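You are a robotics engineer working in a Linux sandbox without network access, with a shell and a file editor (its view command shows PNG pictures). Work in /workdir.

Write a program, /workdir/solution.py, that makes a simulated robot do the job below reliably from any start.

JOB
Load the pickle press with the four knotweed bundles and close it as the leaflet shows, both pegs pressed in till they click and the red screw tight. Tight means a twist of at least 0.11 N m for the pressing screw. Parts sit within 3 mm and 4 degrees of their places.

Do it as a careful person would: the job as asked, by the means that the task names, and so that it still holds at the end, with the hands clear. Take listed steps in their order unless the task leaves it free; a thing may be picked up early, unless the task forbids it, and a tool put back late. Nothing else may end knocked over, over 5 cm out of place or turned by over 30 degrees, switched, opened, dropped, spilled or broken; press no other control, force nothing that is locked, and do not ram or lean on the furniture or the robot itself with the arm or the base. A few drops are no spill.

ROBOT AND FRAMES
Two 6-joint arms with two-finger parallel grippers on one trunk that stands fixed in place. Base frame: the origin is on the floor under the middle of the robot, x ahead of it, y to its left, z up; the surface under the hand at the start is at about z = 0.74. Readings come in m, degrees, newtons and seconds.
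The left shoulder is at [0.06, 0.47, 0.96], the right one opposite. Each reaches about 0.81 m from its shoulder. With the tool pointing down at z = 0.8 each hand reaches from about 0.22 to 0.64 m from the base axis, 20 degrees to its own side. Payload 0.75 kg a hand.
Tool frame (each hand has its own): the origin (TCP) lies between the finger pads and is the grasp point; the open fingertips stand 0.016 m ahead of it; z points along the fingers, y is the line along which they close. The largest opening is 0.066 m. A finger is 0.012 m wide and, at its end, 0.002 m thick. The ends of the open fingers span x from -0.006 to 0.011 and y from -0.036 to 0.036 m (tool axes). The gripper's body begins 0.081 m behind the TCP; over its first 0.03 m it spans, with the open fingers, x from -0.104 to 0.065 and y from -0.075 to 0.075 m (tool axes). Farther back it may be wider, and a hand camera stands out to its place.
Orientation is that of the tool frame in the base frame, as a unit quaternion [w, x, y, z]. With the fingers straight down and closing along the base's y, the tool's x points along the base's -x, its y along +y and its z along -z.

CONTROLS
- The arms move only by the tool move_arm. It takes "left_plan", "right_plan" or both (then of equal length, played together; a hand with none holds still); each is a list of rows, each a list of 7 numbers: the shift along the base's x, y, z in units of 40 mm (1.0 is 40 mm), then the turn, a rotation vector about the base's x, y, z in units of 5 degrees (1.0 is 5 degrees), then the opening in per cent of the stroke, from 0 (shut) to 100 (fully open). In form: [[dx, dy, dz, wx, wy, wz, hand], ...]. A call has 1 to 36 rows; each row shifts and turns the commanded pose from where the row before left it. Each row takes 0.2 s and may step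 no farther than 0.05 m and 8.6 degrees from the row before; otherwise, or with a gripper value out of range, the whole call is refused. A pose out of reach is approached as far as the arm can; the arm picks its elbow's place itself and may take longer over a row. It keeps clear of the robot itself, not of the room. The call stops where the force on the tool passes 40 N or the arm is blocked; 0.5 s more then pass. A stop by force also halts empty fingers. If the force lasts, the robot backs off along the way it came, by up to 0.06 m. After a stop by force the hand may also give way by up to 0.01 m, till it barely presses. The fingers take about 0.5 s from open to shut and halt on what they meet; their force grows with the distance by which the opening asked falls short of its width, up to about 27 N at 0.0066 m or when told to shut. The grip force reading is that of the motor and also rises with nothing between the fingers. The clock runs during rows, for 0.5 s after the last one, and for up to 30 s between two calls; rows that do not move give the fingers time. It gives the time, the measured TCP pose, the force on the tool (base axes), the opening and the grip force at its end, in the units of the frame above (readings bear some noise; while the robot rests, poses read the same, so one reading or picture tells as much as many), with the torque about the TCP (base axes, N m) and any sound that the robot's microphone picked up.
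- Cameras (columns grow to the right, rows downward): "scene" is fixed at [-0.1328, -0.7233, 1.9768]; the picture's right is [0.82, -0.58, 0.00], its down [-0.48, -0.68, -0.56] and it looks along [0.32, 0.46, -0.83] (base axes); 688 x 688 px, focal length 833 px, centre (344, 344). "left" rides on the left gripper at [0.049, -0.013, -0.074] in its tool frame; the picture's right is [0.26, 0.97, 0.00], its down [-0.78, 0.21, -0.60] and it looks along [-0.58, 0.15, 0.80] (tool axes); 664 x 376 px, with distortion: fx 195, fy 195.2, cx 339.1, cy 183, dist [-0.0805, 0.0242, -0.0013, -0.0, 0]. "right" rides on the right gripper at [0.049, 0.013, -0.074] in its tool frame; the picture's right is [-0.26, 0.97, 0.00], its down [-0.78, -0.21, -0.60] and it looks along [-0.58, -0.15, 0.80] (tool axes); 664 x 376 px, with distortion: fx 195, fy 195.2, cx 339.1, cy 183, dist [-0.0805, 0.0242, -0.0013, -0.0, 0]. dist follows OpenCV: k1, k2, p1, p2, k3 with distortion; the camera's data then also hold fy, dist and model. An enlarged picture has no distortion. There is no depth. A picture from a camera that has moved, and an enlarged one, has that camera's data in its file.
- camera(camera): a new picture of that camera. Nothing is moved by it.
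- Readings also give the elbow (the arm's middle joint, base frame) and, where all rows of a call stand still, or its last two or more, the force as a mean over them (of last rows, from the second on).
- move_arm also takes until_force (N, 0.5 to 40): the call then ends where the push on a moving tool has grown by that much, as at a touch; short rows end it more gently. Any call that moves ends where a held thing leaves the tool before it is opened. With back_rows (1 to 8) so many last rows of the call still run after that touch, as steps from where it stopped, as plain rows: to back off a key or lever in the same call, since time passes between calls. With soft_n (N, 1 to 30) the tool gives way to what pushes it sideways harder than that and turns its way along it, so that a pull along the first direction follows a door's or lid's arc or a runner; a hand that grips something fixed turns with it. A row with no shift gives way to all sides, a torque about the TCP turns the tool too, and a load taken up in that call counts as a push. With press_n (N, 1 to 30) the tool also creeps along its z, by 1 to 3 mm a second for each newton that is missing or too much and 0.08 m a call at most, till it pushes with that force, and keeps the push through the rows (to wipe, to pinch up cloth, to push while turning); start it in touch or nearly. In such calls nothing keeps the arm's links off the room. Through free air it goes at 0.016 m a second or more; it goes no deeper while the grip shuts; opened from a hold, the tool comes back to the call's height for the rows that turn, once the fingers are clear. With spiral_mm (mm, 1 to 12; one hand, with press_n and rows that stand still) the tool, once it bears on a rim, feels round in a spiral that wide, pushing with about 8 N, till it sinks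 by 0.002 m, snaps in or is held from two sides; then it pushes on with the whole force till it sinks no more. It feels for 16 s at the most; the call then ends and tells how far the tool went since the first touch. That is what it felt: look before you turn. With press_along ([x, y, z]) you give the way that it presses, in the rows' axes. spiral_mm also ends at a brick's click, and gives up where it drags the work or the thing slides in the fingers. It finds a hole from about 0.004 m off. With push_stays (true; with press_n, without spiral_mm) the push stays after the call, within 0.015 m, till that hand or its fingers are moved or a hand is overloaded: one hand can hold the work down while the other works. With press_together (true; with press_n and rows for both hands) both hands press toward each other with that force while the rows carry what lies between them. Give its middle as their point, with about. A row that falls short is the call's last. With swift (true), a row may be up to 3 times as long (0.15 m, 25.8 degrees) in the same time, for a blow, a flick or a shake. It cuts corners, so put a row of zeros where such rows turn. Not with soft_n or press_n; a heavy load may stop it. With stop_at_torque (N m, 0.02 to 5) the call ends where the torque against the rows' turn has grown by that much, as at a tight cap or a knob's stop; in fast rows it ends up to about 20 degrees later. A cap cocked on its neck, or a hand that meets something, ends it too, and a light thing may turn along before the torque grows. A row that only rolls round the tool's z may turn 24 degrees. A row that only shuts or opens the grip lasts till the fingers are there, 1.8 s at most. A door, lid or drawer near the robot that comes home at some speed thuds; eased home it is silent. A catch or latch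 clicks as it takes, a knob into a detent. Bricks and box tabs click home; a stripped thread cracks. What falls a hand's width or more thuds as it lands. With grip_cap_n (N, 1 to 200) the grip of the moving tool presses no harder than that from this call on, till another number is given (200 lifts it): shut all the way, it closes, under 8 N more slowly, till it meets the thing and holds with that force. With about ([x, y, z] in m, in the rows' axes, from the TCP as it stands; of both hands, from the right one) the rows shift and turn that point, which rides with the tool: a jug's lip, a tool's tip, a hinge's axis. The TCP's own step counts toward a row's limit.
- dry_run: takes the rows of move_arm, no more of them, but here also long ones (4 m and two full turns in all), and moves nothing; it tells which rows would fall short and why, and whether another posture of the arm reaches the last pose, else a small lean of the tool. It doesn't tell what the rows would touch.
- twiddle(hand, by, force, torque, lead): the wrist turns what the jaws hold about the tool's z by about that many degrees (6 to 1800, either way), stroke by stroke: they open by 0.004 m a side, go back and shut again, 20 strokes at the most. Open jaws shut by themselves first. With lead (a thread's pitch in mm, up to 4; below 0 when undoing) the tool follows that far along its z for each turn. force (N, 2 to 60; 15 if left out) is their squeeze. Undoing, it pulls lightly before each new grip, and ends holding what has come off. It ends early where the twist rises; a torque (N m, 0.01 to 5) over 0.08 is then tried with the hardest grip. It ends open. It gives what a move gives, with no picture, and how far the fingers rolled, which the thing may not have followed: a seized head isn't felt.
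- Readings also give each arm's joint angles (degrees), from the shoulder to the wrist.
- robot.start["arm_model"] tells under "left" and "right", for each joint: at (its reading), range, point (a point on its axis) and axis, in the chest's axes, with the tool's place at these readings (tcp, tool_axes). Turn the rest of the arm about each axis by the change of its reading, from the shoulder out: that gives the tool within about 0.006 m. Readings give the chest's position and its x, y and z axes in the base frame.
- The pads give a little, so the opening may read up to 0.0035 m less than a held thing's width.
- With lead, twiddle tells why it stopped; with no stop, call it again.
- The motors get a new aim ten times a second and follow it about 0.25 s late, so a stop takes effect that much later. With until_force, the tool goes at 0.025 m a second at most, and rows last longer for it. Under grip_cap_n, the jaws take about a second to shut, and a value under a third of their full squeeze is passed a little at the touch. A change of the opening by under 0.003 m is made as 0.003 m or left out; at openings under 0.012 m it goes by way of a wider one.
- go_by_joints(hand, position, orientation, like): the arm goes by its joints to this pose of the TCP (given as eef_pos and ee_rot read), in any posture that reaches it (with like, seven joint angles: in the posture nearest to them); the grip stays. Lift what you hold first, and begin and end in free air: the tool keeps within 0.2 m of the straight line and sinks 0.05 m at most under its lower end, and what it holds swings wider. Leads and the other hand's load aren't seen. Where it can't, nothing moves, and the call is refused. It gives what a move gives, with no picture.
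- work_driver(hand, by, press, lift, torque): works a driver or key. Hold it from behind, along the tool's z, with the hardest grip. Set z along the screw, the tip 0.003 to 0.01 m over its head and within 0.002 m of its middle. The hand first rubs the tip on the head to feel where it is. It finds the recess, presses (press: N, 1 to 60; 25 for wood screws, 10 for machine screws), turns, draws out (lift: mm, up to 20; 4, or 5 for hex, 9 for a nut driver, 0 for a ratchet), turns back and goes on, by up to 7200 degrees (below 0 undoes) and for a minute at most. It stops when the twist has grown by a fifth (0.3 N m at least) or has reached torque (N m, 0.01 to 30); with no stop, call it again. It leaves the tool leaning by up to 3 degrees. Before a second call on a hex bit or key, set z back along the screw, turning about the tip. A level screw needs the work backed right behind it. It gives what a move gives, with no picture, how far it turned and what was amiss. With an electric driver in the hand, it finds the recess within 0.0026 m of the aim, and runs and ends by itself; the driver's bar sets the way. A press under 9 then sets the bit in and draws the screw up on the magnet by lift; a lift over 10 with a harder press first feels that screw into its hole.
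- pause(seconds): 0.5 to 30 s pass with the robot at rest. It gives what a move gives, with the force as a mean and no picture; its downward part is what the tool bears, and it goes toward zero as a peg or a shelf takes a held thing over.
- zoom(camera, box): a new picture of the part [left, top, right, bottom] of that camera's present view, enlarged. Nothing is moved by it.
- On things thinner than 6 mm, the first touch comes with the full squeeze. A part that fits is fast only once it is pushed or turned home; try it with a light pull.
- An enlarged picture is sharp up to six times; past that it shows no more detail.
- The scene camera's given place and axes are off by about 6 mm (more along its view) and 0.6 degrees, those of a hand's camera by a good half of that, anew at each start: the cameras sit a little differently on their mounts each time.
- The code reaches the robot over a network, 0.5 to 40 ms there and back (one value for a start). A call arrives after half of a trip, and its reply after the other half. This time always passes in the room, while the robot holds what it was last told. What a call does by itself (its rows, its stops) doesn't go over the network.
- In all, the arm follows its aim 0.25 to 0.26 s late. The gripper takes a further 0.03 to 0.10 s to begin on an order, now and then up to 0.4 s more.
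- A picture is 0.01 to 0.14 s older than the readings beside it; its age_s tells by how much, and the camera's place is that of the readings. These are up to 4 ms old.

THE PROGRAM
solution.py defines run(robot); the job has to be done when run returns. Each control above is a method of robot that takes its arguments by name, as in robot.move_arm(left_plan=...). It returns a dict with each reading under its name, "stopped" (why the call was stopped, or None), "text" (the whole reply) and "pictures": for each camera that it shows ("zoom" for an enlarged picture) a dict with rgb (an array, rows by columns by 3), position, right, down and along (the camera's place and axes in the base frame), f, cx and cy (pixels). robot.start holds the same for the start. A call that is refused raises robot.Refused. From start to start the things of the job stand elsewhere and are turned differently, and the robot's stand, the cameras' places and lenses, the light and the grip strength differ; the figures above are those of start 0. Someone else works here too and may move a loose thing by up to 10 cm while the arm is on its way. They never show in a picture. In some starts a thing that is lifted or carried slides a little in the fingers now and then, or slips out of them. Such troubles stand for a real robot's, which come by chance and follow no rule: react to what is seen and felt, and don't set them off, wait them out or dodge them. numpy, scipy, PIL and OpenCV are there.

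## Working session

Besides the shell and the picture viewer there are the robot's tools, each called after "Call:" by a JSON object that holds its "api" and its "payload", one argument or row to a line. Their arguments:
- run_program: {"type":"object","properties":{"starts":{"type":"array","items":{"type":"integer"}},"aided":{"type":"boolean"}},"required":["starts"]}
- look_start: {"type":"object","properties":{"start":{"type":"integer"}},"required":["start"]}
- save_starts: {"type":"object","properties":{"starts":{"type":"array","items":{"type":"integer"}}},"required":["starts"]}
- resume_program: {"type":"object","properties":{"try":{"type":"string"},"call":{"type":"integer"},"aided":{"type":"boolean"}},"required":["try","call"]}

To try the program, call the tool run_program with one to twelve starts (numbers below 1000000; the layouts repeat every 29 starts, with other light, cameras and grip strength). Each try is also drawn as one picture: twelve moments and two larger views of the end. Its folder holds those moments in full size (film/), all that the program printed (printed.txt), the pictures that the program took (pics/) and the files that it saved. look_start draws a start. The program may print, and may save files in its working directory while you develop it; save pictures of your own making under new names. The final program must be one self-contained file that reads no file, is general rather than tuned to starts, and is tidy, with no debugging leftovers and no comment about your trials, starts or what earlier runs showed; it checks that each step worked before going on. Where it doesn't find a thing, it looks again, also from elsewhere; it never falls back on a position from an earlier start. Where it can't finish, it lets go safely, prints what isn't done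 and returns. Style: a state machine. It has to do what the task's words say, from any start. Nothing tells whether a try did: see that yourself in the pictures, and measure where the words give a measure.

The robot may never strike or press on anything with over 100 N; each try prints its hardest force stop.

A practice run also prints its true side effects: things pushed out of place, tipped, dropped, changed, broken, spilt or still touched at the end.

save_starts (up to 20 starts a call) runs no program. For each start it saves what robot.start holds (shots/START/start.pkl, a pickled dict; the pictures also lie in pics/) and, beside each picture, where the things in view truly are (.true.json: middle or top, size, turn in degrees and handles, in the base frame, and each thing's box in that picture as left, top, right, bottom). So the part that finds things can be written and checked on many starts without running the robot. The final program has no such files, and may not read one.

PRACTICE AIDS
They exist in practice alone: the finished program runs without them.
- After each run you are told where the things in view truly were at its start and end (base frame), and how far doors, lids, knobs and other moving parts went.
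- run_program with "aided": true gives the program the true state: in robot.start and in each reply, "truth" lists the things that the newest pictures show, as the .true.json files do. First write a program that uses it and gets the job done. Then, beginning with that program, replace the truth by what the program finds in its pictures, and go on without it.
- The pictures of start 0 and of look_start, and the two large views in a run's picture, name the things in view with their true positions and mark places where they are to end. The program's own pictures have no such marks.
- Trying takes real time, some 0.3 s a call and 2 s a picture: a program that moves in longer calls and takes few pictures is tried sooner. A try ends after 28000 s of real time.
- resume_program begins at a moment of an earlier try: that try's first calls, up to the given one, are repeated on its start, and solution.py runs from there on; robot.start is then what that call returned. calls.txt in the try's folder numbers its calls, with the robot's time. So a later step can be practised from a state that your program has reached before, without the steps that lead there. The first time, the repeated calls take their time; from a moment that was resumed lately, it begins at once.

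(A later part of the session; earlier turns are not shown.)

```bash
cd /workdir; cat src/i_job.py
```

```text
# ---------------------------------------------------------------- the job

class Seat:
    """A place in the tub's frame (mm), with the poses in which a part may be brought there.

    entry: how far over the seat the part first meets the press
    drops, rolls, aside: from what heights, how far tipped about its y and how far off in x it is let go
    tipping: how much it matters there that the fingers close on the level
    pushed: whether the part has to be pushed home
    """

    def __init__(self, x, z, entry, yaws=(0, 180), drops=(0,), rolls=(0,), aside=0, tipping=0, pushed=False):
        self.at, self.entry, self.tipping, self.pushed = shift(x, 0, z), entry, tipping, pushed
        ways = list(product(rolls, drops, yaws))
        self.poses = np.array([shift(x + aside, 0, z + drop) @ spin(Y, roll) @ spin(UP, yaw)
                               for roll, drop, yaw in ways])
        self.surcharges = np.array([0.15 * (drop - drops[0]) + 0.4 * abs(roll) for roll, drop, _ in ways])

    def goals(self, tub, lift=None):
        return Goals(tub.pose @ self.poses, lift or self.entry + 25, self.surcharges, self.tipping, self.pushed)


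ALL_ROUND = range(0, 360, 15)
GRID_SEAT = Seat(0, 4, 62, drops=(3,))
BUNDLE_SEATS = ([Seat(60 * side, 21.7, 58, drops=(11,), rolls=(-6, 6, 0), aside=-2.7 * side) for side in (1, -1)]
                + [Seat(23 * side, 21.7, 58, drops=(18, 21), tipping=20) for side in (1, -1)])
PLATE_SEAT = Seat(0, 35.4, 31, drops=(3,))
RIM_SEAT = Seat(0, 60.5, 5.5)
PEG_SEATS = [Seat(x, 78, 15.8, ALL_ROUND, pushed=True) for x in (LUG, -LUG)]
SCREW_SEAT = Seat(0, 108.5, 17.6, ALL_ROUND)
WING_GRASPS = [Grasp((0, 0, 0.6), 7, 56, 66, yaw) for yaw in (90, -90)]
COVERS = (GRID, PLATE, LID)
THREAD_PITCH = 4 * MM
NEARLY_TIGHT, TIGHT = 0.17, 0.24  # N m; well over what is asked, since the readings hold the wrist's friction


class State(Enum):
    SURVEY = "find the parts"
    TUB = "stand the tub within easy reach"
    GRID = "put the grid into the tub"
    BUNDLES = "lay the four bundles on the grid"
    PLATE = "put the plate on the bundles"
    LID = "put the lid on"
    PEGS = "press both pegs in till they click"
    SCREW = "put the screw into the lid"
    TIGHTEN = "tighten the screw"
    CLEAR = "take the hands away"
    DONE = "nothing"


LOADING = (State.GRID, State.BUNDLES, State.PLATE, State.LID)
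RECKONING_ERRORS = (ArithmeticError, LookupError, TypeError, ValueError, cv2.error)  # from a degenerate view or pose


class PressJob(Worker):
    """Each state's handler does one piece of work and returns the next state, or raises a Setback.

    A part counts as fitted once it has the tub as its carrier.
    """

    PATIENCE = 16
    MOST_STEPS = 150
    MOST_STRAIGHTENINGS = 9

    def __init__(self, robot):
        self.tub, self.lid = Thing("tub", TUB), Thing("lid", LID)
        self.grid, self.plate, self.screw = Thing("grid", GRID), Thing("plate", PLATE), Thing("screw", SCREW)
        self.bundles = [Thing("bundle", BUNDLE) for _ in BUNDLE_SEATS]
        self.pegs = [Thing("peg", PEG) for _ in PEG_SEATS]
        super().__init__(robot, [
            Thing("leaflet", LEAFLET), Thing("press board", PRESS_BOARD), Thing("bundle board", BUNDLE_BOARD),
            self.tub, self.lid, self.grid, self.plate, self.screw, *self.bundles, *self.pegs])
        self.calibrated, self.clicked, self.crooked, self.straightenings = set(), set(), set(), 0
        self.site, self.pending, self.moved_aside = None, State.GRID, set()
        self.handlers = {
            State.SURVEY: self.survey, State.TUB: self.place_tub, State.GRID: self.fit_grid,
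            State.BUNDLES: self.fit_bundle, State.PLATE: self.fit_plate, State.LID: self.fit_lid,
            State.PEGS: self.fit_peg, State.SCREW: self.fit_screw, State.TIGHTEN: self.tighten,
            State.CLEAR: self.clear}

    def run(self):
        state, setbacks = State.SURVEY, 0
        for _ in range(self.MOST_STEPS):
            if state is State.DONE or setbacks >= self.PATIENCE:
                break
            try:
                if setbacks:
                    self.recover()
                if state not in (State.SURVEY, State.CLEAR):
                    self.find()
                if self.tub_is_ill_placed(state):
                    self.pending, state = state, State.TUB
                state, setbacks = self.handlers[state](), 0
            except (Setback, self.robot.Refused, *RECKONING_ERRORS) as trouble:
                print(f"Trying to {state.value}: {trouble}")
                setbacks += 1
                self.fumbles += not isinstance(trouble, Slide)
        if state is State.DONE:
            print("The press is loaded and closed, both pegs have clicked and the screw is tight.")
        else:
            self.give_up(self.pending if state is State.TUB else state)

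    def tub_is_ill_placed(self, state):
        """Whether the tub has strayed from its site while it is loaded, or stands where the screw can't be turned."""
        if state in LOADING:
            distance, angle = gap(self.site, self.tub.pose)
            return distance > 0.025 or angle > 12
        return state in (State.SCREW, State.TIGHTEN) and np.isinf(self.turning_efforts(self.tub.pose[None], 0)[0])

    def recover(self):
        """Get clear after a setback, in which the tub may have been nudged."""
        if self.tub.known and self.tub.carrier is None:
            self.map.loosen(self.tub, spread((4, 4, 0), (0, 0, 2.5)))
        for hand in self.hands:
            if hand not in self.parked:
                self.map.loosen(hand, spread(2 * min(self.fumbles, 4), 0.3 * min(self.fumbles, 4)))
                with suppress(Setback):
                    self.retreat(hand)
                    if hand.load:
                        self.uncover_tub(hand)
                    elif self.fumbles > 1:
                        self.park(hand)

    def uncover_tub(self, hand):
        """Take a load out from over the tub, where it is in the cameras' way: up, as it may hang low, and aside."""
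        offset = (hand.load.pose - (self.tub.pose if self.tub.known else self.tub.last_seen))[:3, 3]
        if hand.load is not self.tub and norm(offset[:2]) < 0.14:
            aside = np.sign(hand.arm.shoulder[1]) * self.station()[:3, 1]
            with suppress(Setback):
                self.line(hand, raised(hand.pose, 25))
            self.travel(hand, moved(hand.pose, 0.01 * UP + (0.16 - offset @ aside) * aside))

    def give_up(self, state):
        """Set down what is held, at a free place if one can be had, and take the hands away."""
        for hand in self.hands:
            for way in (self.put_aside, self.put_aside, self.put_aside, self.put_down_here, self.park, self.park):
                with suppress(Setback, self.robot.Refused, *RECKONING_ERRORS):
                    if bool(hand.load) != (way == self.park):
                        way(hand)
        states = list(State)
        print("Not done: " + "; ".join(left.value for left in states[states.index(state):-2]))

    # -- steps common to all parts

    def loose(self, things):
        """Those things that are not fitted yet; if one of them is in a hand or in the tub, just that one."""
        things = [thing for thing in things if thing.carrier is not self.tub]
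        return [thing for thing in things if thing.carrier or self.over_tub(thing)][:1] or things

    def over_tub(self, thing):
        return (abs(self.in_tub(thing)[:2, 3]) < [0.11, 0.054]).all()

    def in_tub(self, thing):
        return inverse(self.tub.pose) @ thing.pose

    def vacant(self, seats, things):
        return [seat for seat in seats
                if not any(thing.carrier is self.tub and gap(thing.local, seat.at)[0] < 12 * MM for thing in things)]

    def easiest(self, things, seat):
        """The thing that is most easily brought to a seat."""
        def cost(thing):
            planner = Planner(self.room(thing), self.hands, GRASPS[thing.shape])
            takes = planner.takes(thing)
            return min(planner.direct(takes, puts).cost, 12 + takes.min())

        if len(things) == 1:
            return things[0]
        puts = Planner(self.room(), self.hands, GRASPS[things[0].shape]).puts(seat.goals(self.tub))
        return min(things, key=cost)

    def over(self, hand, goal, height):
        """The tool pose that holds the load some mm over a pose in the tub's frame."""
        return self.tub.pose @ raised(goal, height) @ inverse(hand.load.local)

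    def post_watcher(self, hand, tool):
        """Bring the other hand to where it sees the tub, and the load with the tool at a pose. Returns that hand."""
        watcher, at = self.other(hand), tool @ hand.load.local
        obstacles = hand.obstacles(tool)
        middle = (at[:3, 3] + apply(self.tub.pose, RIM_SEAT.at[:3, 3]) / 2) / 1.5
        room = Room(self.room_for(watcher).obstacles + obstacles + hand.burden(tool))
        tools, costs = self.posts(watcher, middle, room)
        if len(tools) == 0:
            return None
        rays = unit(at[:3, 3] - (tools @ watcher.mount)[:, :3, 3])
        merits = (self.eyes.shares(watcher, tools, hand.load, at, obstacles)
                  + 1.5 * self.eyes.shares(watcher, tools, self.tub, self.tub.pose)
                  + np.minimum(norm(np.cross(rays, unit(at[:3, 3] - (tool @ hand.mount)[:3, 3]))), 0.85)
                  + 0.4 * np.minimum(abs(rays @ tool[:3, 1]), 0.5))
        self.travel(watcher, tools[(merits - costs + self.whims(len(costs))).argmax()])
        self.look(watcher, self.tub)
        return watcher

    def see_tub(self, camera):
        """Bring a camera into step with the tub, by its rim and by the grid while that is in sight."""
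        bare = self.grid.carrier is self.tub and sum(bundle.carrier is self.tub for bundle in self.bundles) < 2
        return any([self.eyes.observe(camera, self.tub), bare and self.eyes.observe(camera, self.grid, firm=True)])

    def sight(self, hand, watcher=None, hole=None):
        """Measure the load against the tub, or against a hole in it, with both hands' cameras."""
        def sees_tub(camera):
            if hole is not None:
                return self.eyes.pinpoint(camera, self.tub, apply(self.tub.pose, hole))
            return thing is self.lid or self.see_tub(camera)

        thing = hand.load
        load_seen, tub_seen = [self.see_load(hand, hand)], []
        if watcher:
            tub_seen.append(sees_tub(watcher))
            load_seen.append(self.see_load(watcher, hand))
        tub_seen.append(sees_tub(hand))
        if not any(load_seen) or thing.shape in COVERS and not (load_seen[-1] or self.fumbles > 2):
            raise Setback(f"the {thing.name} is not to be made out in the fingers")
        if not any(tub_seen) and not (thing.shape in COVERS and self.fumbles > 0):
            raise Setback("the tub is not to be seen")

    def can_go_on(self, hand, goal, height):
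        """Whether a load, as it now lies in the fingers, can still be put at a pose in the tub's frame from here."""
        tools = np.array([self.over(hand, goal, height + mm) for mm in (0, 14)])
        return (gap(tools[0], hand.pose)[1] < 15 and self.clearances(hand, tools).min() > 0
                and self.onward(hand, Goals(self.tub.pose @ goal[None], height + 14)).cost < 8)

    def hover(self, hand, watcher, goal, height, tolerance, hole=None):
        """Hold the load lined up (within a tolerance, mm) some mm over a pose in the tub's frame."""
        thing = hand.load
        marks = thing.shape.bounds if hole is None else np.array([thing.shape.points[:, 2].min() * UP, 0 * UP])
        for attempt in range(7):
            level = height + (0 if attempt else 9)
            target = self.over(hand, goal, level)
            self.settle(hand, self.over(hand, goal, level + 14), target, tries=min(2 + attempt, 4))
            self.sight(hand, watcher, hole)
            distance, angle = gap(inverse(hand.grasp.tool), thing.local)
            if (distance > 5 * MM or angle > 7) and not self.can_go_on(hand, goal, level):
                raise Slide(f"the {thing.name} has slid in the fingers")
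            misses = (apply(self.in_tub(thing), marks) - apply(goal, marks)) / MM - level * UP
            if (attempt or tolerance > 2) and abs(misses * [1, 1, 0.3]).max() < tolerance * (0.85 + 0.15 * attempt):
                return
        raise Setback(f"the {thing.name} could not be lined up")

    def bring(self, thing, seat, margin, tolerance, hole=None):
        """Fetch a thing and hold it a margin (mm) short of entering at its seat.

        Returns the hand, the watching hand if there is one, and the pose aimed at in the tub's frame.
        """
        plan = self.fetch(thing, seat.goals(self.tub))
        hand, goal = plan.hand, seat.poses[plan.choice]
        height = seat.entry + margin - (goal[2, 3] - seat.at[2, 3]) / MM
        watcher = self.post_watcher(hand, self.over(hand, goal, height))
        if not watcher:
            self.park(self.other(hand))
        if thing.shape not in COVERS or not watcher:
            self.face(hand, self.tub, self.over(hand, goal, height + 20))
            self.look(hand, self.tub)
        self.travel(hand, self.over(hand, goal, height + 25))
        self.map.loosen(thing, spread((1.5, 0.1, 1.5), (0.3, 2, 0.3), hand.pose))
        self.hover(hand, watcher, goal, height, tolerance, hole)
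        return hand, watcher, goal

    def enter_tub(self, hand, goal, heights, give=5.5):
        """Lower the load into the tub through some heights over its goal; the hand may trail by give (all mm)."""
        if self.lower(hand, self.over(hand, goal, 0), heights, give) > heights[-1] + give:
            self.line(hand, raised(hand.pose, 15))
            raise Setback(f"the {hand.load.name} caught on the tub")

    def sits(self, thing, cameras, seat, within):
        """Look at a part at its seat, and count it as fitted if it is within (mm, degrees) of it. Tells which."""
        local = self.in_tub(thing)
        flat = moved(spin(UP, yaw_of(local)), np.r_[local[:2, 3], seat.at[2, 3]])
        self.map.enter(thing, self.tub.pose @ flat, spread((1.5, 1.5, 0.5), (0.7, 0.7, 1.5)), self.tub, self.tub)
        self.map.loosen(self.tub, spread((1, 1, 0), (0, 0, 0.6)))
        seen = any([self.see_tub(camera) and self.eyes.observe(camera, thing) for camera in cameras if camera])
        distance, angle = min((gap(thing.local, seat.at @ spin(UP, yaw)) for yaw in (0, 180)), key=lambda off: off[1])
        if not (seen and distance < within[0] * MM and angle < within[1]):
            self.map.enter(thing, thing.pose, spread(1, 1), beside=thing)
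        return thing.carrier is self.tub

    def review(self, thing, hand, watcher, seat, within):
        """Make sure that a part that was just let go sits in its place."""
        self.face(hand, thing, hand.pose, 1.0)
        if not self.sits(thing, (hand, watcher), seat, within):
            raise Setback(f"the {thing.name} does not sit in its place")
< truncated lines 284-375 >
...           self.set_down(plan.hand, sites[plan.choice])
            self.face(plan.hand, tub, plan.hand.pose)
            self.look(plan.hand, tub)
        self.site = tub.pose
        may_have_shifted = self.pending is State.PLATE and not self.over_tub(self.plate)
        return State.BUNDLES if may_have_shifted else self.pending

    def move_aside(self, thing, site):
        """Take a thing away from the tub's site to where it will be handy."""
        stages = self.stages(thing)
        gaps = Room([(TUB, site)]).leeway(apply(stages, thing.shape.skin))
        if not (gaps > 0.035).any():
            self.moved_aside.add(thing)
            raise Setback(f"there is no other place for the {thing.name}")
        stages, gaps = stages[gaps > 0.035], gaps[gaps > 0.035]
        plan = self.fetch(thing, Goals(stages, surcharges=20 * abs(gaps - 0.08)))
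        self.set_down(plan.hand, stages[plan.choice])
        self.moved_aside.add(thing)

    def fit_grid(self):
        self.fit_flat(self.grid, GRID_SEAT)
        return State.BUNDLES

    def fit_bundle(self):
        seats, bundles = self.vacant(BUNDLE_SEATS, self.bundles), self.loose(self.bundles)
        if not seats:
            settled = self.straightenings > self.MOST_STRAIGHTENINGS or self.bundles_lie_right()
            return State.PLATE if settled else State.BUNDLES
        bundle = self.easiest(bundles, seats[0])
        if bundle.carrier is None and self.over_tub(bundle):
            hand = self.inspect(self.tub, [bundle, bundle])
            self.map.loosen(bundle, spread((2, 2, 1), 2))
            self.look(hand, bundle)
            seat = min(seats, key=lambda seat: gap(seat.at, self.in_tub(bundle))[0])
            local = self.in_tub(bundle)
            if abs((local - seat.at)[:3, 3]).max() < 12 * MM and abs(local[1, 1]) > np.cos(np.radians(15)):
                within = self.bundle_tolerance() * (0.6 if bundle in self.crooked else 1)
                if not self.sits(bundle, [hand], seat, within):
                    self.straighten(bundle, seat)
                return State.BUNDLES
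        hand, watcher, goal = self.bring(bundle, seats[0], 7, 2.5)
        self.enter_tub(hand, goal, (38, 22, 8))
        self.lay_bundle(hand, watcher, goal, seats[0])
        return State.BUNDLES

    def lay_bundle(self, hand, watcher, goal, seat):
        """Let a bundle go over its bay, allowing for how the lower fingertip shoves it aside as it falls past."""
        bundle, half = hand.load, hand.grasp.freed / 2
        self.sight(hand, watcher)
        tips = apply(inverse(self.tub.pose) @ hand.pose, np.array([[0, -half, 16 * MM], [0, half, 16 * MM]]))
        beside = tips[tips[:, 2].argmin(), 0] - self.in_tub(bundle)[0, 3]
        tipped = np.ptp(tips[:, 2]) > 0.7 * half
        allowance = np.sign(beside) * np.clip(14.7 * MM - abs(beside), 1.7 * MM * tipped, 3.4 * MM)
        self.crooked.discard(bundle)
        self.lay(hand, watcher, moved(goal, (seat.at[0, 3] + allowance - goal[0, 3]) * X))
        self.review(bundle, hand, watcher, seat, self.bundle_tolerance())

    def bundle_tolerance(self):
        """How far (mm, degrees) a bundle may seem to lie off: less while it is easy to get at and little was tried."""
        hemmed_in = sum(self.over_tub(bundle) for bundle in self.bundles) > 2
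        return np.add((1.7, 2.1), 0.35 * hemmed_in + 0.07 * self.straightenings)

    def bundles_lie_right(self):
        """Look over all four bundles. Those that are off their places count as loose again."""
        hand = self.inspect(self.tub, self.bundles)
        seats = [min(BUNDLE_SEATS, key=lambda seat: gap(seat.at, bundle.local)[0]) for bundle in self.bundles]
        within = self.bundle_tolerance() + 0.2
        self.straightenings += 0.5
        self.crooked = {bundle for bundle, at in zip(self.bundles, seats) if not self.sits(bundle, [hand], at, within)}
        return not self.crooked

    def straighten(self, bundle, seat):
        """Set right a bundle that lies in its bay but off its place, or else take out its neighbour first."""
        self.straightenings += 1
        self.crooked.add(bundle)
        if self.straightenings > self.MOST_STRAIGHTENINGS:
            print("Not done: a bundle lies in its bay, but could not be brought quite to its place.")
            self.map.enter(bundle, bundle.pose, spread(0, 0), beside=bundle, carrier=self.tub)
            return
        planner, goals = Planner(self.room(bundle), self.hands, BAY_GRASPS), seat.goals(self.tub, 30)
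        plan = planner.direct(3 * planner.takes(bundle), planner.puts(goals))
        if np.isinf(plan.cost):
            self.take_out_neighbour(bundle)
            return
        hand = plan.hand
        self.take(plan, bundle, 12)
        revised = self.onward(hand, goals)
        goal = seat.poses[(revised if np.isfinite(revised.cost) else plan).choice]
        self.lay_bundle(hand, self.post_watcher(hand, hand.pose), goal, seat)

    def take_out_neighbour(self, bundle):
        """Put aside a bundle that lies next to another in the tub, to make room for the fingers."""
        for other in self.bundles:
            if other is not bundle and self.over_tub(other) and gap(other.pose, bundle.pose)[0] < 55 * MM:
                plan = Planner(self.room(other), self.hands, BAY_GRASPS).handiest(other)
                if np.isfinite(plan.cost):
                    self.take(plan, other, 70)
                    return self.put_aside(plan.hand)
        raise Setback("no hand can straighten the bundle")

    def fit_plate(self):
        self.fit_flat(self.plate, PLATE_SEAT)
        return State.LID

    def lid_is_down(self):
        """Whether all of the lid's lip has sunk into the tub."""
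        local = self.in_tub(self.lid)
        highest = apply(local, block(79, 49, (0, 0)))[:, 2].max()
        return highest < RIM_SEAT.at[2, 3] + 2.7 * MM and angle_between(local[:3, 2], UP) < 1.6

    def fit_lid(self):
        tub, lid = self.tub, self.lid
        hand, watcher, goal = self.bring(lid, RIM_SEAT, 10, 1.3)
        self.line(hand, self.over(hand, goal, 5))
        hand.arm.feel(-hand.local[2, :3], 8, 4)
        self.check(hand)
        for _ in range(2):
            self.map.loosen(lid, spread(0.5, 1))
            self.sight(hand, watcher)
            if self.lid_is_down():
                break
        else:
            self.map.loosen(tub, spread((7, 7, 0), (0, 0, 3)))
            self.line(hand, raised(hand.pose, 30))
            raise Setback("the lid did not sink into the tub")
        self.let_go(hand)
        self.map.loosen(lid, spread(1, 0.7))
        seen = [self.eyes.observe(camera, lid) for camera in (watcher, hand) if camera]
        if not (any(seen) and self.lid_is_down()):
            raise Setback("the lid does not sit in its place")
        level = moved(spin(UP, yaw_of(lid.pose @ inverse(goal))), np.r_[lid.pose[:2, 3], tub.pose[2, 3]])
        self.map.enter(tub, level, spread((1, 1, 1.5), 0.7), beside=lid)
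        tub.shape = LIDDED_TUB
        self.things.remove(lid)
        return State.PEGS

    def plug(self, thing, seat):
        """Bring a peg or the screw to its hole and put its tip in. Returns what bring does."""
        hole = seat.at[:3, 3] + (seat.entry * MM + thing.shape.points[:, 2].min()) * UP
        hand, watcher, goal = self.bring(thing, seat, 5, 0.9, hole)
        for _ in range(3):
            heights = seat.entry - np.array([0, 3, 6, 9])
            if self.lower(hand, self.over(hand, goal, 0), heights) < seat.entry - 3.5:
                return hand, watcher, goal
            self.hover(hand, watcher, goal, seat.entry + 5, 0.9, hole)
        raise Setback(f"the {thing.name} did not find its hole")

    def push_till_click(self, hand, target):
        """Push straight down over a tool pose, harder and harder and with a wiggle. Tells whether a click was heard."""
        arm = hand.arm
        arm.heard = ""
        for force in range(6, 28, 3):
            forces = 3.5 * (force > 10) * np.array([X, Y, -X, -Y, 0 * X]) - force * UP
            there = moved(target, (hand.pose[2, 3] - target[2, 3]) * UP)
            pushed = arm.push(hand.as_read(there), forces @ hand.local[:3, :3])
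            clicked = "snap" in arm.heard or "click" in arm.heard
            if clicked or not pushed or hand.pose[2, 3] < target[2, 3] - 9 * MM:
                break
        arm.resync()
        self.check(hand)
        return clicked

    def make_sure_it_is_in(self, hand, watcher, seat):
        """Keep hold of a peg or the screw, and lift it off, unless it is seen to stand in its hole."""
        thing = hand.load
        self.map.loosen(thing, spread((2, 0.2, 2), (1, 8, 1), hand.pose))
        self.map.loosen(self.tub, spread((2, 2, 0), (0, 0, 1.5)))
        with suppress(Setback):
            self.sight(hand, watcher)
            local = self.in_tub(thing)
            if angle_between(local[:3, 2], UP) < 12 and local[2, 3] < seat.at[2, 3] + (seat.entry - 4) * MM:
                return
        self.line(hand, raised(hand.pose, 25))
        raise Setback(f"the {thing.name} did not go into its hole")

    def stand_in_hole(self, thing, seat, hand, watcher):
        """Let go of a peg or the screw in its hole, and see that it stands there."""
        self.let_go(hand)
        local = self.in_tub(thing)
        upright = moved(spin(UP, yaw_of(local)), np.r_[seat.at[:2, 3], local[2, 3]])
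        self.map.enter(thing, self.tub.pose @ upright, spread((0.7, 0.7, 2.5), 2.5), beside=self.tub, carrier=self.tub)
        self.map.loosen(self.tub, spread((3, 3, 0), (0, 0, 2)))
        seen = [self.eyes.observe(camera, self.tub) and self.eyes.observe(camera, thing)
                for camera in (watcher, hand) if camera]
        return any(seen) and gap(thing.local, seat.at)[0] < 12 * MM

    def press_peg(self, peg):
        """Press a peg that stands in its hole home with the fingertips."""
        hand, tips = self.touch(peg, self.tub, fingertip_grasps(PEG, range(-24, 25, 12), np.eye(4)))
        clicked = self.push_till_click(hand, raised(tips, -5))
        depth = tips[2, 3] - hand.pose[2, 3]
        self.line(hand, raised(hand.pose, 45))
        peg.local = moved(peg.local, -depth * UP)
        self.map.loosen(peg, spread((0.5, 0.5, 2), 1))
        self.map.loosen(self.tub, spread((3, 3, 0), (0, 0, 2)))
        self.look(hand, self.tub)
        if not clicked and not (self.eyes.observe(hand, peg) and peg.local[2, 3] < PEG_SEATS[0].at[2, 3] + 2 * MM):
            raise Setback("the peg did not click")
        self.clicked.add(peg)

    def fit_peg(self):
        standing = [peg for peg in self.pegs if peg.carrier is self.tub and peg not in self.clicked]
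        seats = self.vacant(PEG_SEATS, self.pegs)
        if standing:
            self.press_peg(standing[0])
        elif seats:
            peg = self.easiest(self.loose(self.pegs), seats[0])
            hand, watcher, goal = self.plug(peg, seats[0])
            if self.push_till_click(hand, self.over(hand, goal, 0)):
                self.clicked.add(peg)
            else:
                self.make_sure_it_is_in(hand, watcher, seats[0])
            if not self.stand_in_hole(peg, seats[0], hand, watcher) and peg not in self.clicked:
                self.map.forget(peg)
                raise Setback("the peg does not stand in its hole")
        return State.PEGS if standing or seats else State.SCREW

    def fit_screw(self):
        hand, watcher, goal = self.plug(self.screw, SCREW_SEAT)
        if self.lower(hand, self.over(hand, goal, 0), (5, 2, -1, -4, -7), (6, 5, 4, 4, 4)) > 5:
            raise Setback("the screw stuck in its hole")
        hand.arm.resync()
        if not self.stand_in_hole(self.screw, SCREW_SEAT, hand, watcher):
            self.map.forget(self.screw)
            raise Setback("the screw does not stand in its hole")
        return State.TIGHTEN

    def screw_axis(self):
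        return self.tub.pose @ moved(spin(UP, yaw_of(self.screw.local)), self.screw.local[2, 3] * UP)

    def tighten(self):
        """Turn the screw by its wings, half a turn at a time, till it holds against the twist."""
        tub, screw = self.tub, self.screw
        options = [(strain(hand, self.screw_axis() @ grasp.tool, 50), hand, grasp.tool) for hand in self.hands
                   for grasp in WING_GRASPS
                   if -166 < hand.arm.postures(hand.as_read(self.screw_axis() @ grasp.tool))[5] < 16]
        if not options:
            raise Setback("no hand reaches the screw from above")
        _, hand, wings = min(options, key=lambda option: option[0])
        arm = hand.arm
        self.park(self.other(hand))
        self.retreat(hand)
        arm.grip(Arm.OPEN)
        self.face(hand, tub, raised(self.screw_axis() @ wings, 50))
        self.look(hand, tub)
        self.travel(hand, raised(self.screw_axis() @ wings, 42))
        self.look(hand, tub)
        self.map.loosen(screw, spread((0.3, 0.3, 1), (0.5, 0.5, 3)))
        if not self.eyes.observe(hand, screw):
            raise Setback("the screw is not to be made out")
        self.settle(hand, raised(self.screw_axis() @ wings, 36), raised(self.screw_axis() @ wings, 21))
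        push = 2 * MM
        for _ in range(14):
            self.line(hand, self.screw_axis() @ wings)
            if abs(arm.grip(0) - 55.5 * MM) > 3 * MM:
                arm.grip(Arm.OPEN)
                raise Setback("the fingers did not close on the screw's wings")
            start, before = arm.posture[5], tub.pose
            held = inverse(hand.pose) @ screw.pose
            degrees = min(180, 140 - start)
            tight = (arm.twist(arm.commanded @ shift(x=2.6), degrees, THREAD_PITCH * degrees / 360 + push, NEARLY_TIGHT)
                     and arm.snug(arm.commanded @ shift(x=2.6), push, TIGHT))
            at = hand.pose @ held
            arm.grip(Arm.OPEN)
            arm.resync()
            self.map.loosen(tub, spread((2, 2, 0), (0, 0, 5)))
            self.look(hand, tub)
            along = (yaw_of(before) - yaw_of(tub.pose) + 180) % 360 - 180
            sunk = THREAD_PITCH * (arm.posture[5] - start - along) / 360
            screw.local = moved(spin(UP, yaw_of(inverse(tub.pose) @ at)), (screw.local[2, 3] - sunk) * UP)
            self.map.loosen(screw, spread((0.3, 0.3, 1), (0.5, 0.5, 2)))
            self.eyes.observe(hand, screw)
            if tight and screw.local[2, 3] < SCREW_SEAT.at[2, 3] - 7 * MM:
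                self.line(hand, raised(hand.pose, 45))
                return State.CLEAR
            push = min(push + 4 * MM * (along > 5), 10 * MM)
            wings = wings if arm.posture[5] < 16 else spin(UP, 180) @ wings
            self.check(hand, arm.follow([arm.postures(hand.as_read(raised(self.screw_axis() @ wings, 3)))]))
        raise Setback("the screw does not get tight")

    def clear(self):
        for hand in self.hands:
            self.park(hand)
        return State.DONE


def run(robot):
    PressJob(robot).run()
```

```bash
cd /workdir; sed -n 280,380p src/i_job.py
```

```text
        """Make sure that a part that was just let go sits in its place."""
        self.face(hand, thing, hand.pose, 1.0)
        if not self.sits(thing, (hand, watcher), seat, within):
            raise Setback(f"the {thing.name} does not sit in its place")

    def lay(self, hand, watcher, goal):
        """Let the load go at a pose in the tub's frame, just over its seat, so that nothing is dragged along."""
        marks = hand.load.shape.bounds
        for _ in range(3):
            self.settle(hand, self.over(hand, goal, 8), self.over(hand, goal, 0), within=0.8 * MM, tries=3)
            self.map.loosen(self.tub, spread((0.5, 0.5, 0), (0, 0, 0.3)))
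            self.sight(hand, watcher)
            misses = (apply(self.in_tub(hand.load), marks) - apply(goal, marks)) / MM
            if abs(misses.mean(0) * [1, 1, 0.4]).max() < 0.8 and abs(misses[:, :2]).max() < 1.8:
                break
        else:
            if norm(misses.mean(0)[:2]) > 2.3 and self.fumbles < 3:
                raise Setback(f"the {hand.load.name} does not come to its place")
        self.let_go(hand)

    def fit_flat(self, thing, seat):
        """Put the grid or the plate into the tub."""
        hand, watcher, goal = self.bring(thing, seat, 11, 1.1)
        self.enter_tub(hand, goal, seat.entry - np.array([3, 9, 17]), 2.9)
        self.see_load(hand, hand)
        if angle_between(self.in_tub(thing)[:3, 2], UP) > 5:
            raise Setback(f"the {thing.name} is askew")
        self.enter_tub(hand, goal, [height for height in (32, 18, 6) if height < seat.entry - 17])
        self.sight(hand, watcher)
        self.lay(hand, watcher, goal)
        self.review(thing, hand, watcher, seat, (4.5, 3.5))

    # -- states

    def survey(self):
        for hand in self.hands:
            if hand not in self.calibrated:
                if not hand.calibrate() and self.fumbles < 4:
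                    self.line(hand, moved(hand.pose, 0.025 * X))
                    raise Setback(f"the {hand.name} camera could not make out its fingers")
                self.calibrated.add(hand)
        self.find()
        return State.TUB

    def turning_efforts(self, sites, spare):
        """How awkward it would be to turn the screw with the tub at each of some sites, or a spare bit (m) farther."""
        wings = sites[:, None] @ [SCREW_SEAT.at @ spin(UP, yaw) @ WING_GRASPS[0].tool for yaw in (0, 120, 240)]
        return np.min([strain(hand, moved(wings, spare * unit((wings[..., :3, 3] - hand.arm.shoulder) * [1, 1, 0])), 50)
                       for hand in self.hands], (0, 2))

    def efforts(self, sites):
        """How awkward the rest of the job would be with the tub at each of some sites."""
        home = pose(at=TABLE * UP)
        bundles = [bundle for bundle in self.bundles if bundle.carrier is not self.tub]
        steps = [(self.grid, GRID_SEAT), *zip(bundles, self.vacant(BUNDLE_SEATS, self.bundles)),
                 (self.plate, PLATE_SEAT), (self.lid, RIM_SEAT), *zip(self.pegs, PEG_SEATS), (self.screw, SCREW_SEAT)]
        steps = [(thing, seat) for thing, seat in steps if thing.carrier is not self.tub and thing in self.things]
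        total = np.minimum(2 * self.turning_efforts(sites, 0.015), 200)
        for thing, seat in steps:
            press = Room([(TUB, home)] + [(GRID, home @ GRID_SEAT.at)] * (thing.shape is BUNDLE))
            planner = Planner(press, self.hands, GRASPS[thing.shape])
            takes = np.minimum(Planner(self.room(thing), self.hands, planner.grasps).takes(thing), 8)
            goals = seat.poses[::2] if thing.shape.period == 360 else seat.poses[-2:]
            fits = np.array([planner.misfits[g] + planner.place_cost(home @ goals[0], g) if np.isfinite(misfit)
                             else np.inf for g, misfit in enumerate(planner.misfits)])
            usable = np.isfinite(fits)
            tools = sites[:, None, None] @ goals[:, None] @ planner.tools[usable]
            costs = [strain(hand, tools, seat.entry + 25) + (fits + take)[usable]
                     for hand, take in zip(self.hands, takes)]
            total += np.minimum(np.min(costs, (0, 2, 3)), 30)
        return total

    def place_tub(self):
        """Choose the tub's site. Things that lie there are moved aside first, one at a time."""
        tub = self.tub
        movable = [thing for thing in self.things if thing.shape in GRASPS and thing.carrier is None
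                   and thing is not tub and thing not in self.moved_aside]
        sites = self.stages(tub, range(-104, 81, 26), range(-90, 91, 30), 18, movable)
        sites = np.vstack([tub.pose[None], sites[:len(sites) // 2]])
        footprints = apply(sites, TUB.skin)
        gaps = np.array([Room([(thing.shape, thing.pose)]).leeway(footprints) for thing in movable]
                        + [self.room(tub, *movable).leeway(footprints)])
        in_the_way = gaps[:-1] < ELBOW_ROOM
        in_the_way[:, 0] = False
        efforts = self.efforts(sites) + 10 * np.exp(-gaps[-1] / (25 * MM))
        efforts += np.where(in_the_way, 8, 7 * np.exp(-gaps[:-1] / (25 * MM))).sum(0)
        best, extra = efforts.argmin(), efforts - efforts.min()
        bearable = 6 + 3 * self.fumbles ** 2 + 8 * (self.grid.carrier is tub)
        if tub.carrier is None and extra[0] >= bearable and in_the_way[:, best].any():
            self.move_aside(movable[in_the_way[:, best].argmax()], sites[best])
            return State.TUB
        if tub.carrier is not None or extra[0] >= bearable:
            free = 1 + np.flatnonzero(~in_the_way[:, 1:].any(0))
            sites = np.vstack([sites[free], sites[free] @ spin(UP, 180)])
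            plan = self.fetch(tub, Goals(sites, surcharges=np.tile(extra[free], 2)))
            self.set_down(plan.hand, sites[plan.choice])
            self.face(plan.hand, tub, plan.hand.pose)
            self.look(plan.hand, tub)
        self.site = tub.pose
        may_have_shifted = self.pending is State.PLATE and not self.over_tub(self.plate)
        return State.BUNDLES if may_have_shifted else self.pending
```

```bash
cd /workdir; cat src/h_skills.py
```

```text
# ---------------------------------------------------------------- handling things

ELBOW_ROOM = 18 * MM
TABLE_FRONT = -170 * MM


class Worker:
    """Finds, takes, carries and sets down the things on the table."""

    def __init__(self, robot, things):
        self.robot, self.things = robot, things
        self.hands = [Hand(robot, side) for side in ("left", "right")]
        for hand in self.hands:
            hand.arm.partner = self.other(hand).arm
        self.scene = Camera(robot, "scene", camera_pose(robot.start["pictures"]["scene"]))
        self.eyes = Eyes([self.scene, *self.hands], things)
        self.map, self.station = self.eyes.map, self.eyes.station
        self.parked, self.blocked_spots = set(), []
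        self.fumbles, self.chance = 0, np.random.default_rng(0)

    def other(self, hand):
        return self.hands[1 - self.hands.index(hand)]

    def whims(self, count):
        """Random costs that grow with every failure, so that a step is not tried in the same way over and over."""
        return self.chance.uniform(0, 0.15 * self.fumbles, count)

    def room(self, *ignored):
        """The room for planning with both arms folded away, and without some things."""
        obstacles = self.eyes.fixtures()
        for thing in self.things:
            if not isinstance(thing.root, Hand) and thing not in ignored and thing.root not in ignored:
                at = thing.pose if thing.known else thing.last_seen if thing.local is None else None
                obstacles += [] if at is None else [(thing.shape, at)]
        return Room(obstacles)

    def room_for(self, hand):
        """All that is in a hand's way just now."""
        other = self.other(hand)
        return Room(self.room().obstacles + other.obstacles(other.pose) + other.burden(other.pose))

    def clearances(self, hand, tools, room=None):
        """The least gap that a hand and its load would have at some tool poses; minus infinity out of reach."""
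        gaps = np.full(len(tools), -np.inf)
        within = hand.arm.slack(hand.arm.postures(hand.as_read(tools))) > -3
        opening = max(hand.arm.width, hand.arm.opening)
        gaps[within] = (room or self.room_for(hand)).clearance(tools[within], opening, hand.load_points())
        return gaps

    # -- moving

    def check(self, hand, got_through=True):
        """Make sure after a move that it was not stopped and that no hand has lost its load."""
        for holder in self.hands:
            load = holder.load
            if load and holder.arm.width < max(0.9 * holder.grasp.width - 6 * MM, 0.5 * MM):
                self.map.forget(load)
                holder.load, load.last_seen[2, 3] = None, TABLE + load.shape.rest[2, 3]
                raise Setback(f"the {load.name} slipped out of the fingers")
        if not got_through:
            raise Setback(f"the {hand.name} arm was held back: {hand.arm.trouble}")

    def line(self, hand, target):
        self.check(hand, hand.arm.line(hand.as_read(target)))

    def settle(self, hand, start, target, **limits):
        self.check(hand, hand.arm.settle(hand.as_read(start), hand.as_read(target), **limits))

    def retreat(self, hand):
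        """Draw a hand out from among things, upwards or backwards."""
        back, options = -hand.pose[:3, 2], []
        for way in (UP, unit(UP + back), back):
            tools = np.array([moved(hand.pose, mm * MM * way) for mm in range(0, 121, 10)])
            gaps = np.minimum(self.clearances(hand, tools), 14 * MM)
            end = gaps.argmax()
            options.append((gaps[end] + 3 * np.minimum(gaps[:end + 1], MM).sum() - 3 * MM * (end + 1), end, tools[end]))
        _, end, target = max(options, key=lambda option: option[0])
        if end:
            self.line(hand, target)

    def travel(self, hand, target):
        self.parked.discard(hand)
        hand.arm.trim = np.zeros(6)
        try:
            corners = free_way(self.room_for(hand), hand, target)
        except Setback:
            self.retreat(hand)
            corners = free_way(self.room_for(hand), hand, target)
        self.check(hand, hand.arm.follow(corners + corners[-1:] * 2))

    def park(self, hand):
        """Fold an arm back, off the table and out of the scene camera's way."""
        if hand not in self.parked:
            inward = -np.sign(hand.arm.shoulder[1])
            rest = moved(spin(UP, 80 * inward) @ DOWN, hand.arm.shoulder + [0.03, 0.23 * inward, 0.04])
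            self.travel(hand, hand.true(rest))
            self.parked.add(hand)

    # -- looking

    def look(self, hand, thing):
        """See a loose thing from where a hand is. If it is no longer in its place, look round for it."""
        if self.eyes.observe(hand, thing):
            return
        middle = thing.pose[:2, 3]
        self.eyes.strike_out(thing)
        self.eyes.search(hand, [thing], np.array([middle - 0.13, middle + 0.13]))
        raise Setback(f"the {thing.name} is not where it was")

    def face(self, hand, thing, near, toll=2.0):
        """Go to a free pose about a working pose from which a hand sees a thing well; toll weighs its distance."""
        across = unit(near[:3, 1] * [1, 1, 0])
        offsets = np.array([up * UP + side * across + ahead * np.cross(UP, across) for up in (0, 0.03, 0.07, 0.12)
                            for side in np.linspace(-0.1, 0.1, 5) for ahead in np.linspace(-0.12, 0.12, 7)])
        tools = np.array([moved(near, offset) for offset in offsets])
        free = self.clearances(hand, tools) > 6 * MM
        if not free.any():
            raise Setback(f"the {hand.name} hand has nowhere to look from")
        merits = self.eyes.shares(hand, tools[free], thing, thing.pose) - toll * norm(offsets[free])
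        if hand.load:
            inland = apply(inverse(self.station()), tools[free, :3, 3])[:, 0] - TABLE_FRONT
            merits -= 4 * np.maximum(0.07 - inland, 0)
        self.travel(hand, tools[free][merits.argmax()])

    def posts(self, hand, point, room, slopes=(30, 42, 54)):
        """Free poses from which an empty hand's camera bears on a point, and how awkward each is."""
        bearing = np.degrees(np.arctan2(*(point - hand.arm.shoulder)[1::-1]))
        options = [(abs(swing) / 300 + abs(slope - 42) / 100 + distance / 500,
                    moved(spin(UP, bearing + swing) @ spin(Y, slope - 75) @ DOWN, point)
                    @ spin(Y, -15) @ shift(z=-distance - 74) @ spin(Y, 15) @ shift(-49, 0, 74))
                   for swing in range(-60, 61, 20) for slope in slopes for distance in (150, 190, 240)]
        costs, tools = (np.array(part) for part in zip(*options))
        hand.arm.opening = Arm.OPEN
        free = self.clearances(hand, tools, room) > 35 * MM
        return tools[free], costs[free]

    def overlook(self, sights):
        """Bring an empty hand to where it looks down best on some (thing, pose) pairs. Returns it, or None."""
        options = []
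        for hand in self.hands:
            if not hand.load:
                tools, costs = self.posts(hand, np.r_[sights[0][1][:2, 3], TABLE + 0.04], self.room(), (42, 54, 66, 78))
                shares = np.mean([self.eyes.shares(hand, tools, thing, at) for thing, at in sights], axis=0)
                costs += self.whims(len(costs)) - 2 * tools[:, 2, 3] - 2.5 * shares + 0.2 * (hand in self.parked)
                options += [(cost, hand, tool) for cost, tool in zip(costs, tools)]
        if not options:
            return None
        _, hand, tool = min(options, key=lambda option: option[0])
        self.park(self.other(hand))
        self.travel(hand, tool)
        return hand

    def inspect(self, thing, contents=()):
        """Take a fresh look at a loose thing, from where its contents show too. Returns the hand that looked."""
        hand = self.overlook([(part, part.pose) for part in (thing, *contents)])
        if hand is None:
            self.eyes.strike_out(thing)
            raise Setback(f"no hand can look at what was taken for the {thing.name}")
        self.map.loosen(thing, spread((3, 3, 1), 3))
        self.look(hand, thing)
        return hand

    def lookouts(self):
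        """The hands and free tool poses from which to look down on the table."""
        found = []
        for hand in self.hands:
            if not hand.load:
                shoulder, hand.arm.opening = hand.arm.shoulder, Arm.OPEN
                tools = np.array([
                    moved(spin(UP, bearing), shoulder) @ shift(reach, 0, rise) @ spin(UP, swing) @ spin(Y, -tilt) @ DOWN
                    for bearing in -np.sign(shoulder[1]) * np.arange(-20, 61, 16) for reach in (250, 330, 410, 490)
                    for rise in (-30, 30) for swing in (-70, -35, 0, 35, 70) for tilt in (0, 20)])
                found.append((hand, tools[self.clearances(hand, tools, self.room()) > 40 * MM]))
        return found

    def likelihoods(self, thing, spots):
        """How likely a missing thing is to lie at each of some spots."""
        if thing.last_seen is not None:
            return 0.03 + np.exp(-(norm(spots[:, :2] - thing.last_seen[:2, 3]) / 0.12) ** 2)
        return np.where((spots[:, 1] > 0) == (thing.shape in (BUNDLE, BUNDLE_BOARD, GRID)), 1, 0.25)

    def find(self):
        """Look for all things whose places are not known: with the scene camera, on and in others, then all round."""
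        def missing():
            return [thing for thing in self.things if thing.local is None]

        if not missing():
            return
        for hand in self.hands:
            if not hand.load:
                self.park(hand)
        leniency = min(0.1 + 0.02 * self.fumbles, 0.25)
        self.eyes.search(self.scene, missing(), WORK_AREA, leniency)
        for thing in missing():
            room, at = self.room(thing), thing.last_seen
            if at is not None and (self.fumbles > 1 or room.leeway(apply(at, thing.shape.skin)) < 5 * MM):
                hand = self.overlook([(thing, at)])
                if hand:
                    self.eyes.rummage(hand, thing, room, leniency - 0.04)
        if not missing():
            return
        spots = np.array(list(product(np.arange(0.26, 0.85, 0.04), np.arange(-0.62, 0.67, 0.04), [TABLE + 0.015])))
        views = [(hand, tool, chances) for hand, tools in self.lookouts()
                 for tool, chances in zip(tools, self.eyes.chances(hand, tools, spots))]
        reaches = np.min([norm(spots[:, :2] - hand.arm.shoulder[:2]) for hand in self.hands], axis=0)
        unsearched = np.clip((0.8 - reaches) / 0.15, 0.1, 1)
        unsearched *= self.chance.uniform(1 / (1 + self.fumbles), 1, len(spots))
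        for _ in range(min(8, len(views))):
            weights = unsearched * sum(self.likelihoods(thing, spots) for thing in missing())
            hand, tool, chances = views.pop(np.argmax([view[2] @ weights for view in views]))
            self.park(self.other(hand))
            self.travel(hand, tool)
            shown = spots[chances > 0, :2]
            if self.eyes.search(hand, missing(), np.array([shown.min(0) - 0.04, shown.max(0) + 0.04]), leniency):
                return
            unsearched *= 1 - 0.9 * chances
        raise Setback("not found: " + ", ".join(thing.name for thing in missing()))

    # -- taking and letting go

    def take(self, plan, thing, lift=25):
        """Pick a thing up as planned, by some mm, and see how it lies in the fingers."""
        hand, grasp = plan.hand, plan.grasp

        def tool(back):
            return backed(thing.pose @ grasp.tool, back)

        if hand.load:
            self.put_aside(hand)
        self.park(self.other(hand))
        self.retreat(hand)
        hand.arm.grip(grasp.opening)
        thing.misses.append((hand, thing.pose @ grasp.tool))
        self.face(hand, thing, tool(70), 1.5)
        self.look(hand, thing)
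        self.travel(hand, tool(45))
        self.settle(hand, tool(45), tool(28), within=2 * MM, tries=2)
        self.look(hand, thing)
        self.settle(hand, tool(32), tool(18), within=MM, tries=4)
        for back in (8, 0):
            self.line(hand, tool(back))
            if norm(hand.arm.lag()) > 4 * MM:
                self.line(hand, tool(45))
                self.map.loosen(thing, spread((4, 4, 1), (1, 1, 6)))
                raise Setback(f"the fingers met something on the way to the {thing.name}")
        self.eyes.observe(hand, thing)
        seen = inverse(hand.pose) @ thing.pose
        width = hand.arm.grip(0)
        if not -4.5 < (width - grasp.width) / MM < 4 + 0.35 * grasp.askew or width < 0.5 * MM:
            hand.arm.grip(max(grasp.opening, width + 5 * MM))
            self.line(hand, tool(45))
            self.map.loosen(thing, spread((8, 8, 1), (2, 2, 10)))
            raise Setback(f"the fingers did not close on the {thing.name} as they should")
        thing.misses.clear()
        planned = inverse(grasp.tool)
        hand.grasp, self.fumbles = copy(grasp), 0
        self.hold(hand, thing, nudged(planned, twist_to(planned, seen) * [1, 0, 1, 0, 1, 0]) @ grasp.snap)
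        self.map.loosen(thing, spread(0.1 * grasp.askew, (0, 0, 0.3 * grasp.askew)))
        self.line(hand, raised(hand.pose, lift))
        self.see_load(hand, hand)

    def hold(self, hand, thing, local):
        """Note that the fingers have closed on a thing, about at a pose in the tool frame."""
        play = 1.2 + 0.04 / thing.shape.radius
        self.map.enter(thing, hand.pose @ local, spread((1, 0.5, 1), play, hand.pose), beside=hand, carrier=hand)
        hand.load = thing

    def see_load(self, camera, hand):
        """Measure how a hand's load lies in its fingers. Tells whether the camera could make it out."""
        self.map.loosen(hand.load, spread((0.35, 0.1, 0.35), (0.2, 0.4, 0.2), hand.pose))
        return self.eyes.observe(camera, hand.load)

    def lower(self, hand, target, heights, give=3.0):
        """Go down through some heights (mm) over a tool pose till the hand trails by give (mm). Tells its height."""
        for height, most in np.broadcast(heights, give):
            self.line(hand, raised(target, height))
            if -hand.arm.lag()[2] > most * MM:
                break
        return (hand.pose[2, 3] - target[2, 3]) / MM

    def release(self, hand):
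        """Open the fingers. The load stays on the map as a loose thing."""
        self.map.enter(hand.load, hand.load.pose, spread(0, 0), beside=hand.load)
        hand.load = None
        hand.arm.grip(max(hand.grasp.freed, hand.arm.width + 4 * MM))

    def let_go(self, hand):
        tool = hand.pose
        self.release(hand)
        self.line(hand, backed(tool, 45))

    def stages(self, thing, xs=range(-130, 121, 42), ys=range(-480, 481, 48), step=30, ignored=()):
        """Poses in which a thing would lie flat on the table or a board, free of all but some ignored things."""
        shape, station, found = thing.shape, self.station(), []
        foot = apply(shape.rest, grown(shape.skin, 10 * MM))
        foot = foot[foot[:, 2] < 20 * MM]
        for x, y, yaw in product(xs, ys, range(0, shape.period, step)):
            at = shift(x, y) @ spin(UP, yaw)
            heights = self.eyes.support(apply(station @ at, foot))
            if (np.ptp(heights) == 0 and apply(at, foot)[:, 0].min() > TABLE_FRONT
                    and all(norm((station @ at)[:2, 3] - spot) > 0.025 for spot in self.blocked_spots)):
                found.append(moved(station @ at @ shape.rest, UP * (heights[0] - TABLE)))
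        found = np.reshape(found, (-1, 4, 4))
        leeway = self.room(thing, *ignored).leeway(apply(found, shape.skin))
        found = found[leeway >= min(ELBOW_ROOM, leeway.max(initial=0) - 4 * MM)]
        return np.vstack([found, found @ spin(UP, 180)]) if shape.period == 180 else found

    def set_down(self, hand, goal):
        """Lay the load down at a free place."""
        thing = hand.load

        def tool(height):
            return raised(goal @ inverse(thing.local), height)

        self.park(self.other(hand))
        self.travel(hand, tool(32))
        self.see_load(hand, hand)
        self.settle(hand, tool(32), tool(18), within=2 * MM, tries=2)
        soonest = (5 if self.see_load(hand, hand) else 20) + len(self.blocked_spots)
        if self.lower(hand, tool(0), (8, 4, 0, -3, -6, -9, -12), (5, 5, 3, 3, 3, 3, 3)) > soonest:
            self.blocked_spots.append(goal[:2, 3])
            self.line(hand, tool(32))
            raise Setback(f"the {thing.name} met something on the way down")
        self.map.loosen(thing, spread((0, 0, 2), 0))
        self.map.touch(thing, goal[2, 3])
        self.line(hand, hand.pose)
        self.let_go(hand)
        thing.local = pose(goal[:3, :3], np.r_[thing.pose[:2, 3], goal[2, 3]])
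        self.map.loosen(thing, spread((3, 3, 0.5), (1, 1, 4)))

    def onward(self, hand, goals):
        """The plan for putting a load, as it now lies in the fingers, at one of some goals."""
        hand.grasp.tool = inverse(hand.load.local)
        planner = Planner(self.room(), [hand], [hand.grasp])
        planner.misfits[:] = 0
        return planner.direct(0, planner.puts(goals))

    def put_aside(self, hand):
        """Set a load down near the middle of the table: flat if that can be done, or else from an upright hand."""
        load, stages = hand.load, self.stages(hand.load)
        upright = pose((DOWN @ load.local)[:3, :3])
        rise = -apply(upright, load.shape.points)[:, 2].min() - load.shape.rest[2, 3]
        anyhow = [moved(spin(UP, yaw_of(stage)) @ upright, stage[:3, 3] + rise * UP) for stage in stages]
        for places in (stages, np.reshape(anyhow, (-1, 4, 4))):
            plan = self.onward(hand, Goals(places, surcharges=8 * norm(places[:, :2, 3] - self.station()[:2, 3])))
            if np.isfinite(plan.cost):
                return self.set_down(hand, places[plan.choice])
        raise Setback(f"there is no place to put the {load.name} down")

    def put_down_here(self, hand):
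        """Lower a load onto whatever is under it."""
        with suppress(Setback):
            self.lower(hand, hand.pose, range(-6, -200, -6), 5)
        if hand.load:
            self.let_go(hand)

    def first_leg(self, thing, goals, toll):
        """How best to take a loose thing towards one of some goals, and where to set it down on the way, if at all.

        Setting it down has to save more than the toll.
        """
        hopeless = len(thing.misses) >= 4 and self.fumbles % 2
        for grasps in () if hopeless else (GRASPS[thing.shape], [grasp.narrowed() for grasp in GRASPS[thing.shape]]):
            planner = Planner(self.room(thing), self.hands, grasps)
            takes, puts = planner.takes(thing), planner.puts(goals)
            plan = planner.direct(takes, puts)
            if plan.cost >= 6.5 and np.isfinite(takes).any() and np.isfinite(puts[0]).any():
                stages = self.stages(thing)
                relay = planner.relay(takes, puts, stages, 30 + 50 * norm(stages[:, :2, 3] - goals.poses[0, :2, 3]))
                if relay.cost + toll < plan.cost:
                    return relay, stages[relay.choice]
            if np.isfinite(plan.cost):
                return plan, None
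        if hopeless or self.fumbles % 2 and np.isinf(takes).all():
            self.rescue(thing)
        else:
            self.inspect(thing)
        raise Setback(f"no hand could bring the {thing.name} to its place")

    def rescue(self, thing):
        """Move a thing that none of its proper grasps can get at to a free place, or else draw it nearer."""
        grasps = RESCUE_GRASPS.get(thing.shape, GRASPS[thing.shape])
        plan = Planner(self.room(thing), self.hands, grasps, stretch=4.5).handiest(thing)
        light = thing.shape not in (TUB, LIDDED_TUB)
        if np.isfinite(plan.cost) and not (light and self.fumbles % 6 == 5):
            self.take(plan, thing)
            self.put_aside(plan.hand)
        elif light:
            hand, tips = self.touch(thing, thing, fingertip_grasps(thing.shape, range(-63, 64, 9), thing.shape.rest))
            pull = 0.045 * unit((hand.arm.shoulder - tips[:3, 3]) * [1, 1, 0])
            self.map.forget(thing)
            thing.last_seen = moved(thing.last_seen, 0.7 * pull)
            self.line(hand, moved(raised(tips, -6), pull))
            self.line(hand, raised(hand.pose, 50))

    def touch(self, thing, landmark, grasps):
        """Set a hand's shut fingertips on a thing, going by a landmark. Returns the hand and its pose at the touch."""
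        plan = Planner(self.room(thing), self.hands, grasps).handiest(thing)
        if np.isinf(plan.cost):
            raise Setback(f"no hand can get at the {thing.name}")
        hand = plan.hand

        def tips(height):
            return raised(thing.pose @ plan.grasp.tool, height)

        self.park(self.other(hand))
        self.face(hand, landmark, tips(50))
        self.look(hand, landmark)
        hand.arm.grip(2 * MM)
        self.travel(hand, tips(26))
        self.look(hand, landmark)
        self.settle(hand, tips(24), tips(10))
        self.lower(hand, tips(0), (2, -1, -4))
        return hand, tips(0)

    def fetch(self, thing, goals):
        """Get a thing into a hand that can put it at one of some goals, by way of the table if need be."""
        for hand in self.hands:
            if hand.load is thing and self.fumbles < 3 and self.see_load(hand, hand):
                plan = self.onward(hand, goals)
                if plan.cost < 12:
                    return plan
            if hand.load:
                self.put_aside(hand)
        for toll in (1, 4, 10):
            plan, stage = self.first_leg(thing, goals, toll)
            self.take(plan, thing)
            if stage is not None:
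                self.set_down(plan.hand, stage)
                continue
            revised = self.onward(plan.hand, goals)
            if np.isfinite(revised.cost):
                return revised
            distance, angle = gap(plan.grasp.tool, revised.grasp.tool)
            if toll > 1 and distance < 4 * MM and angle < 9:
                return plan
            self.put_aside(plan.hand)
        raise Setback(f"the {thing.name} does not come to lie handily")
```

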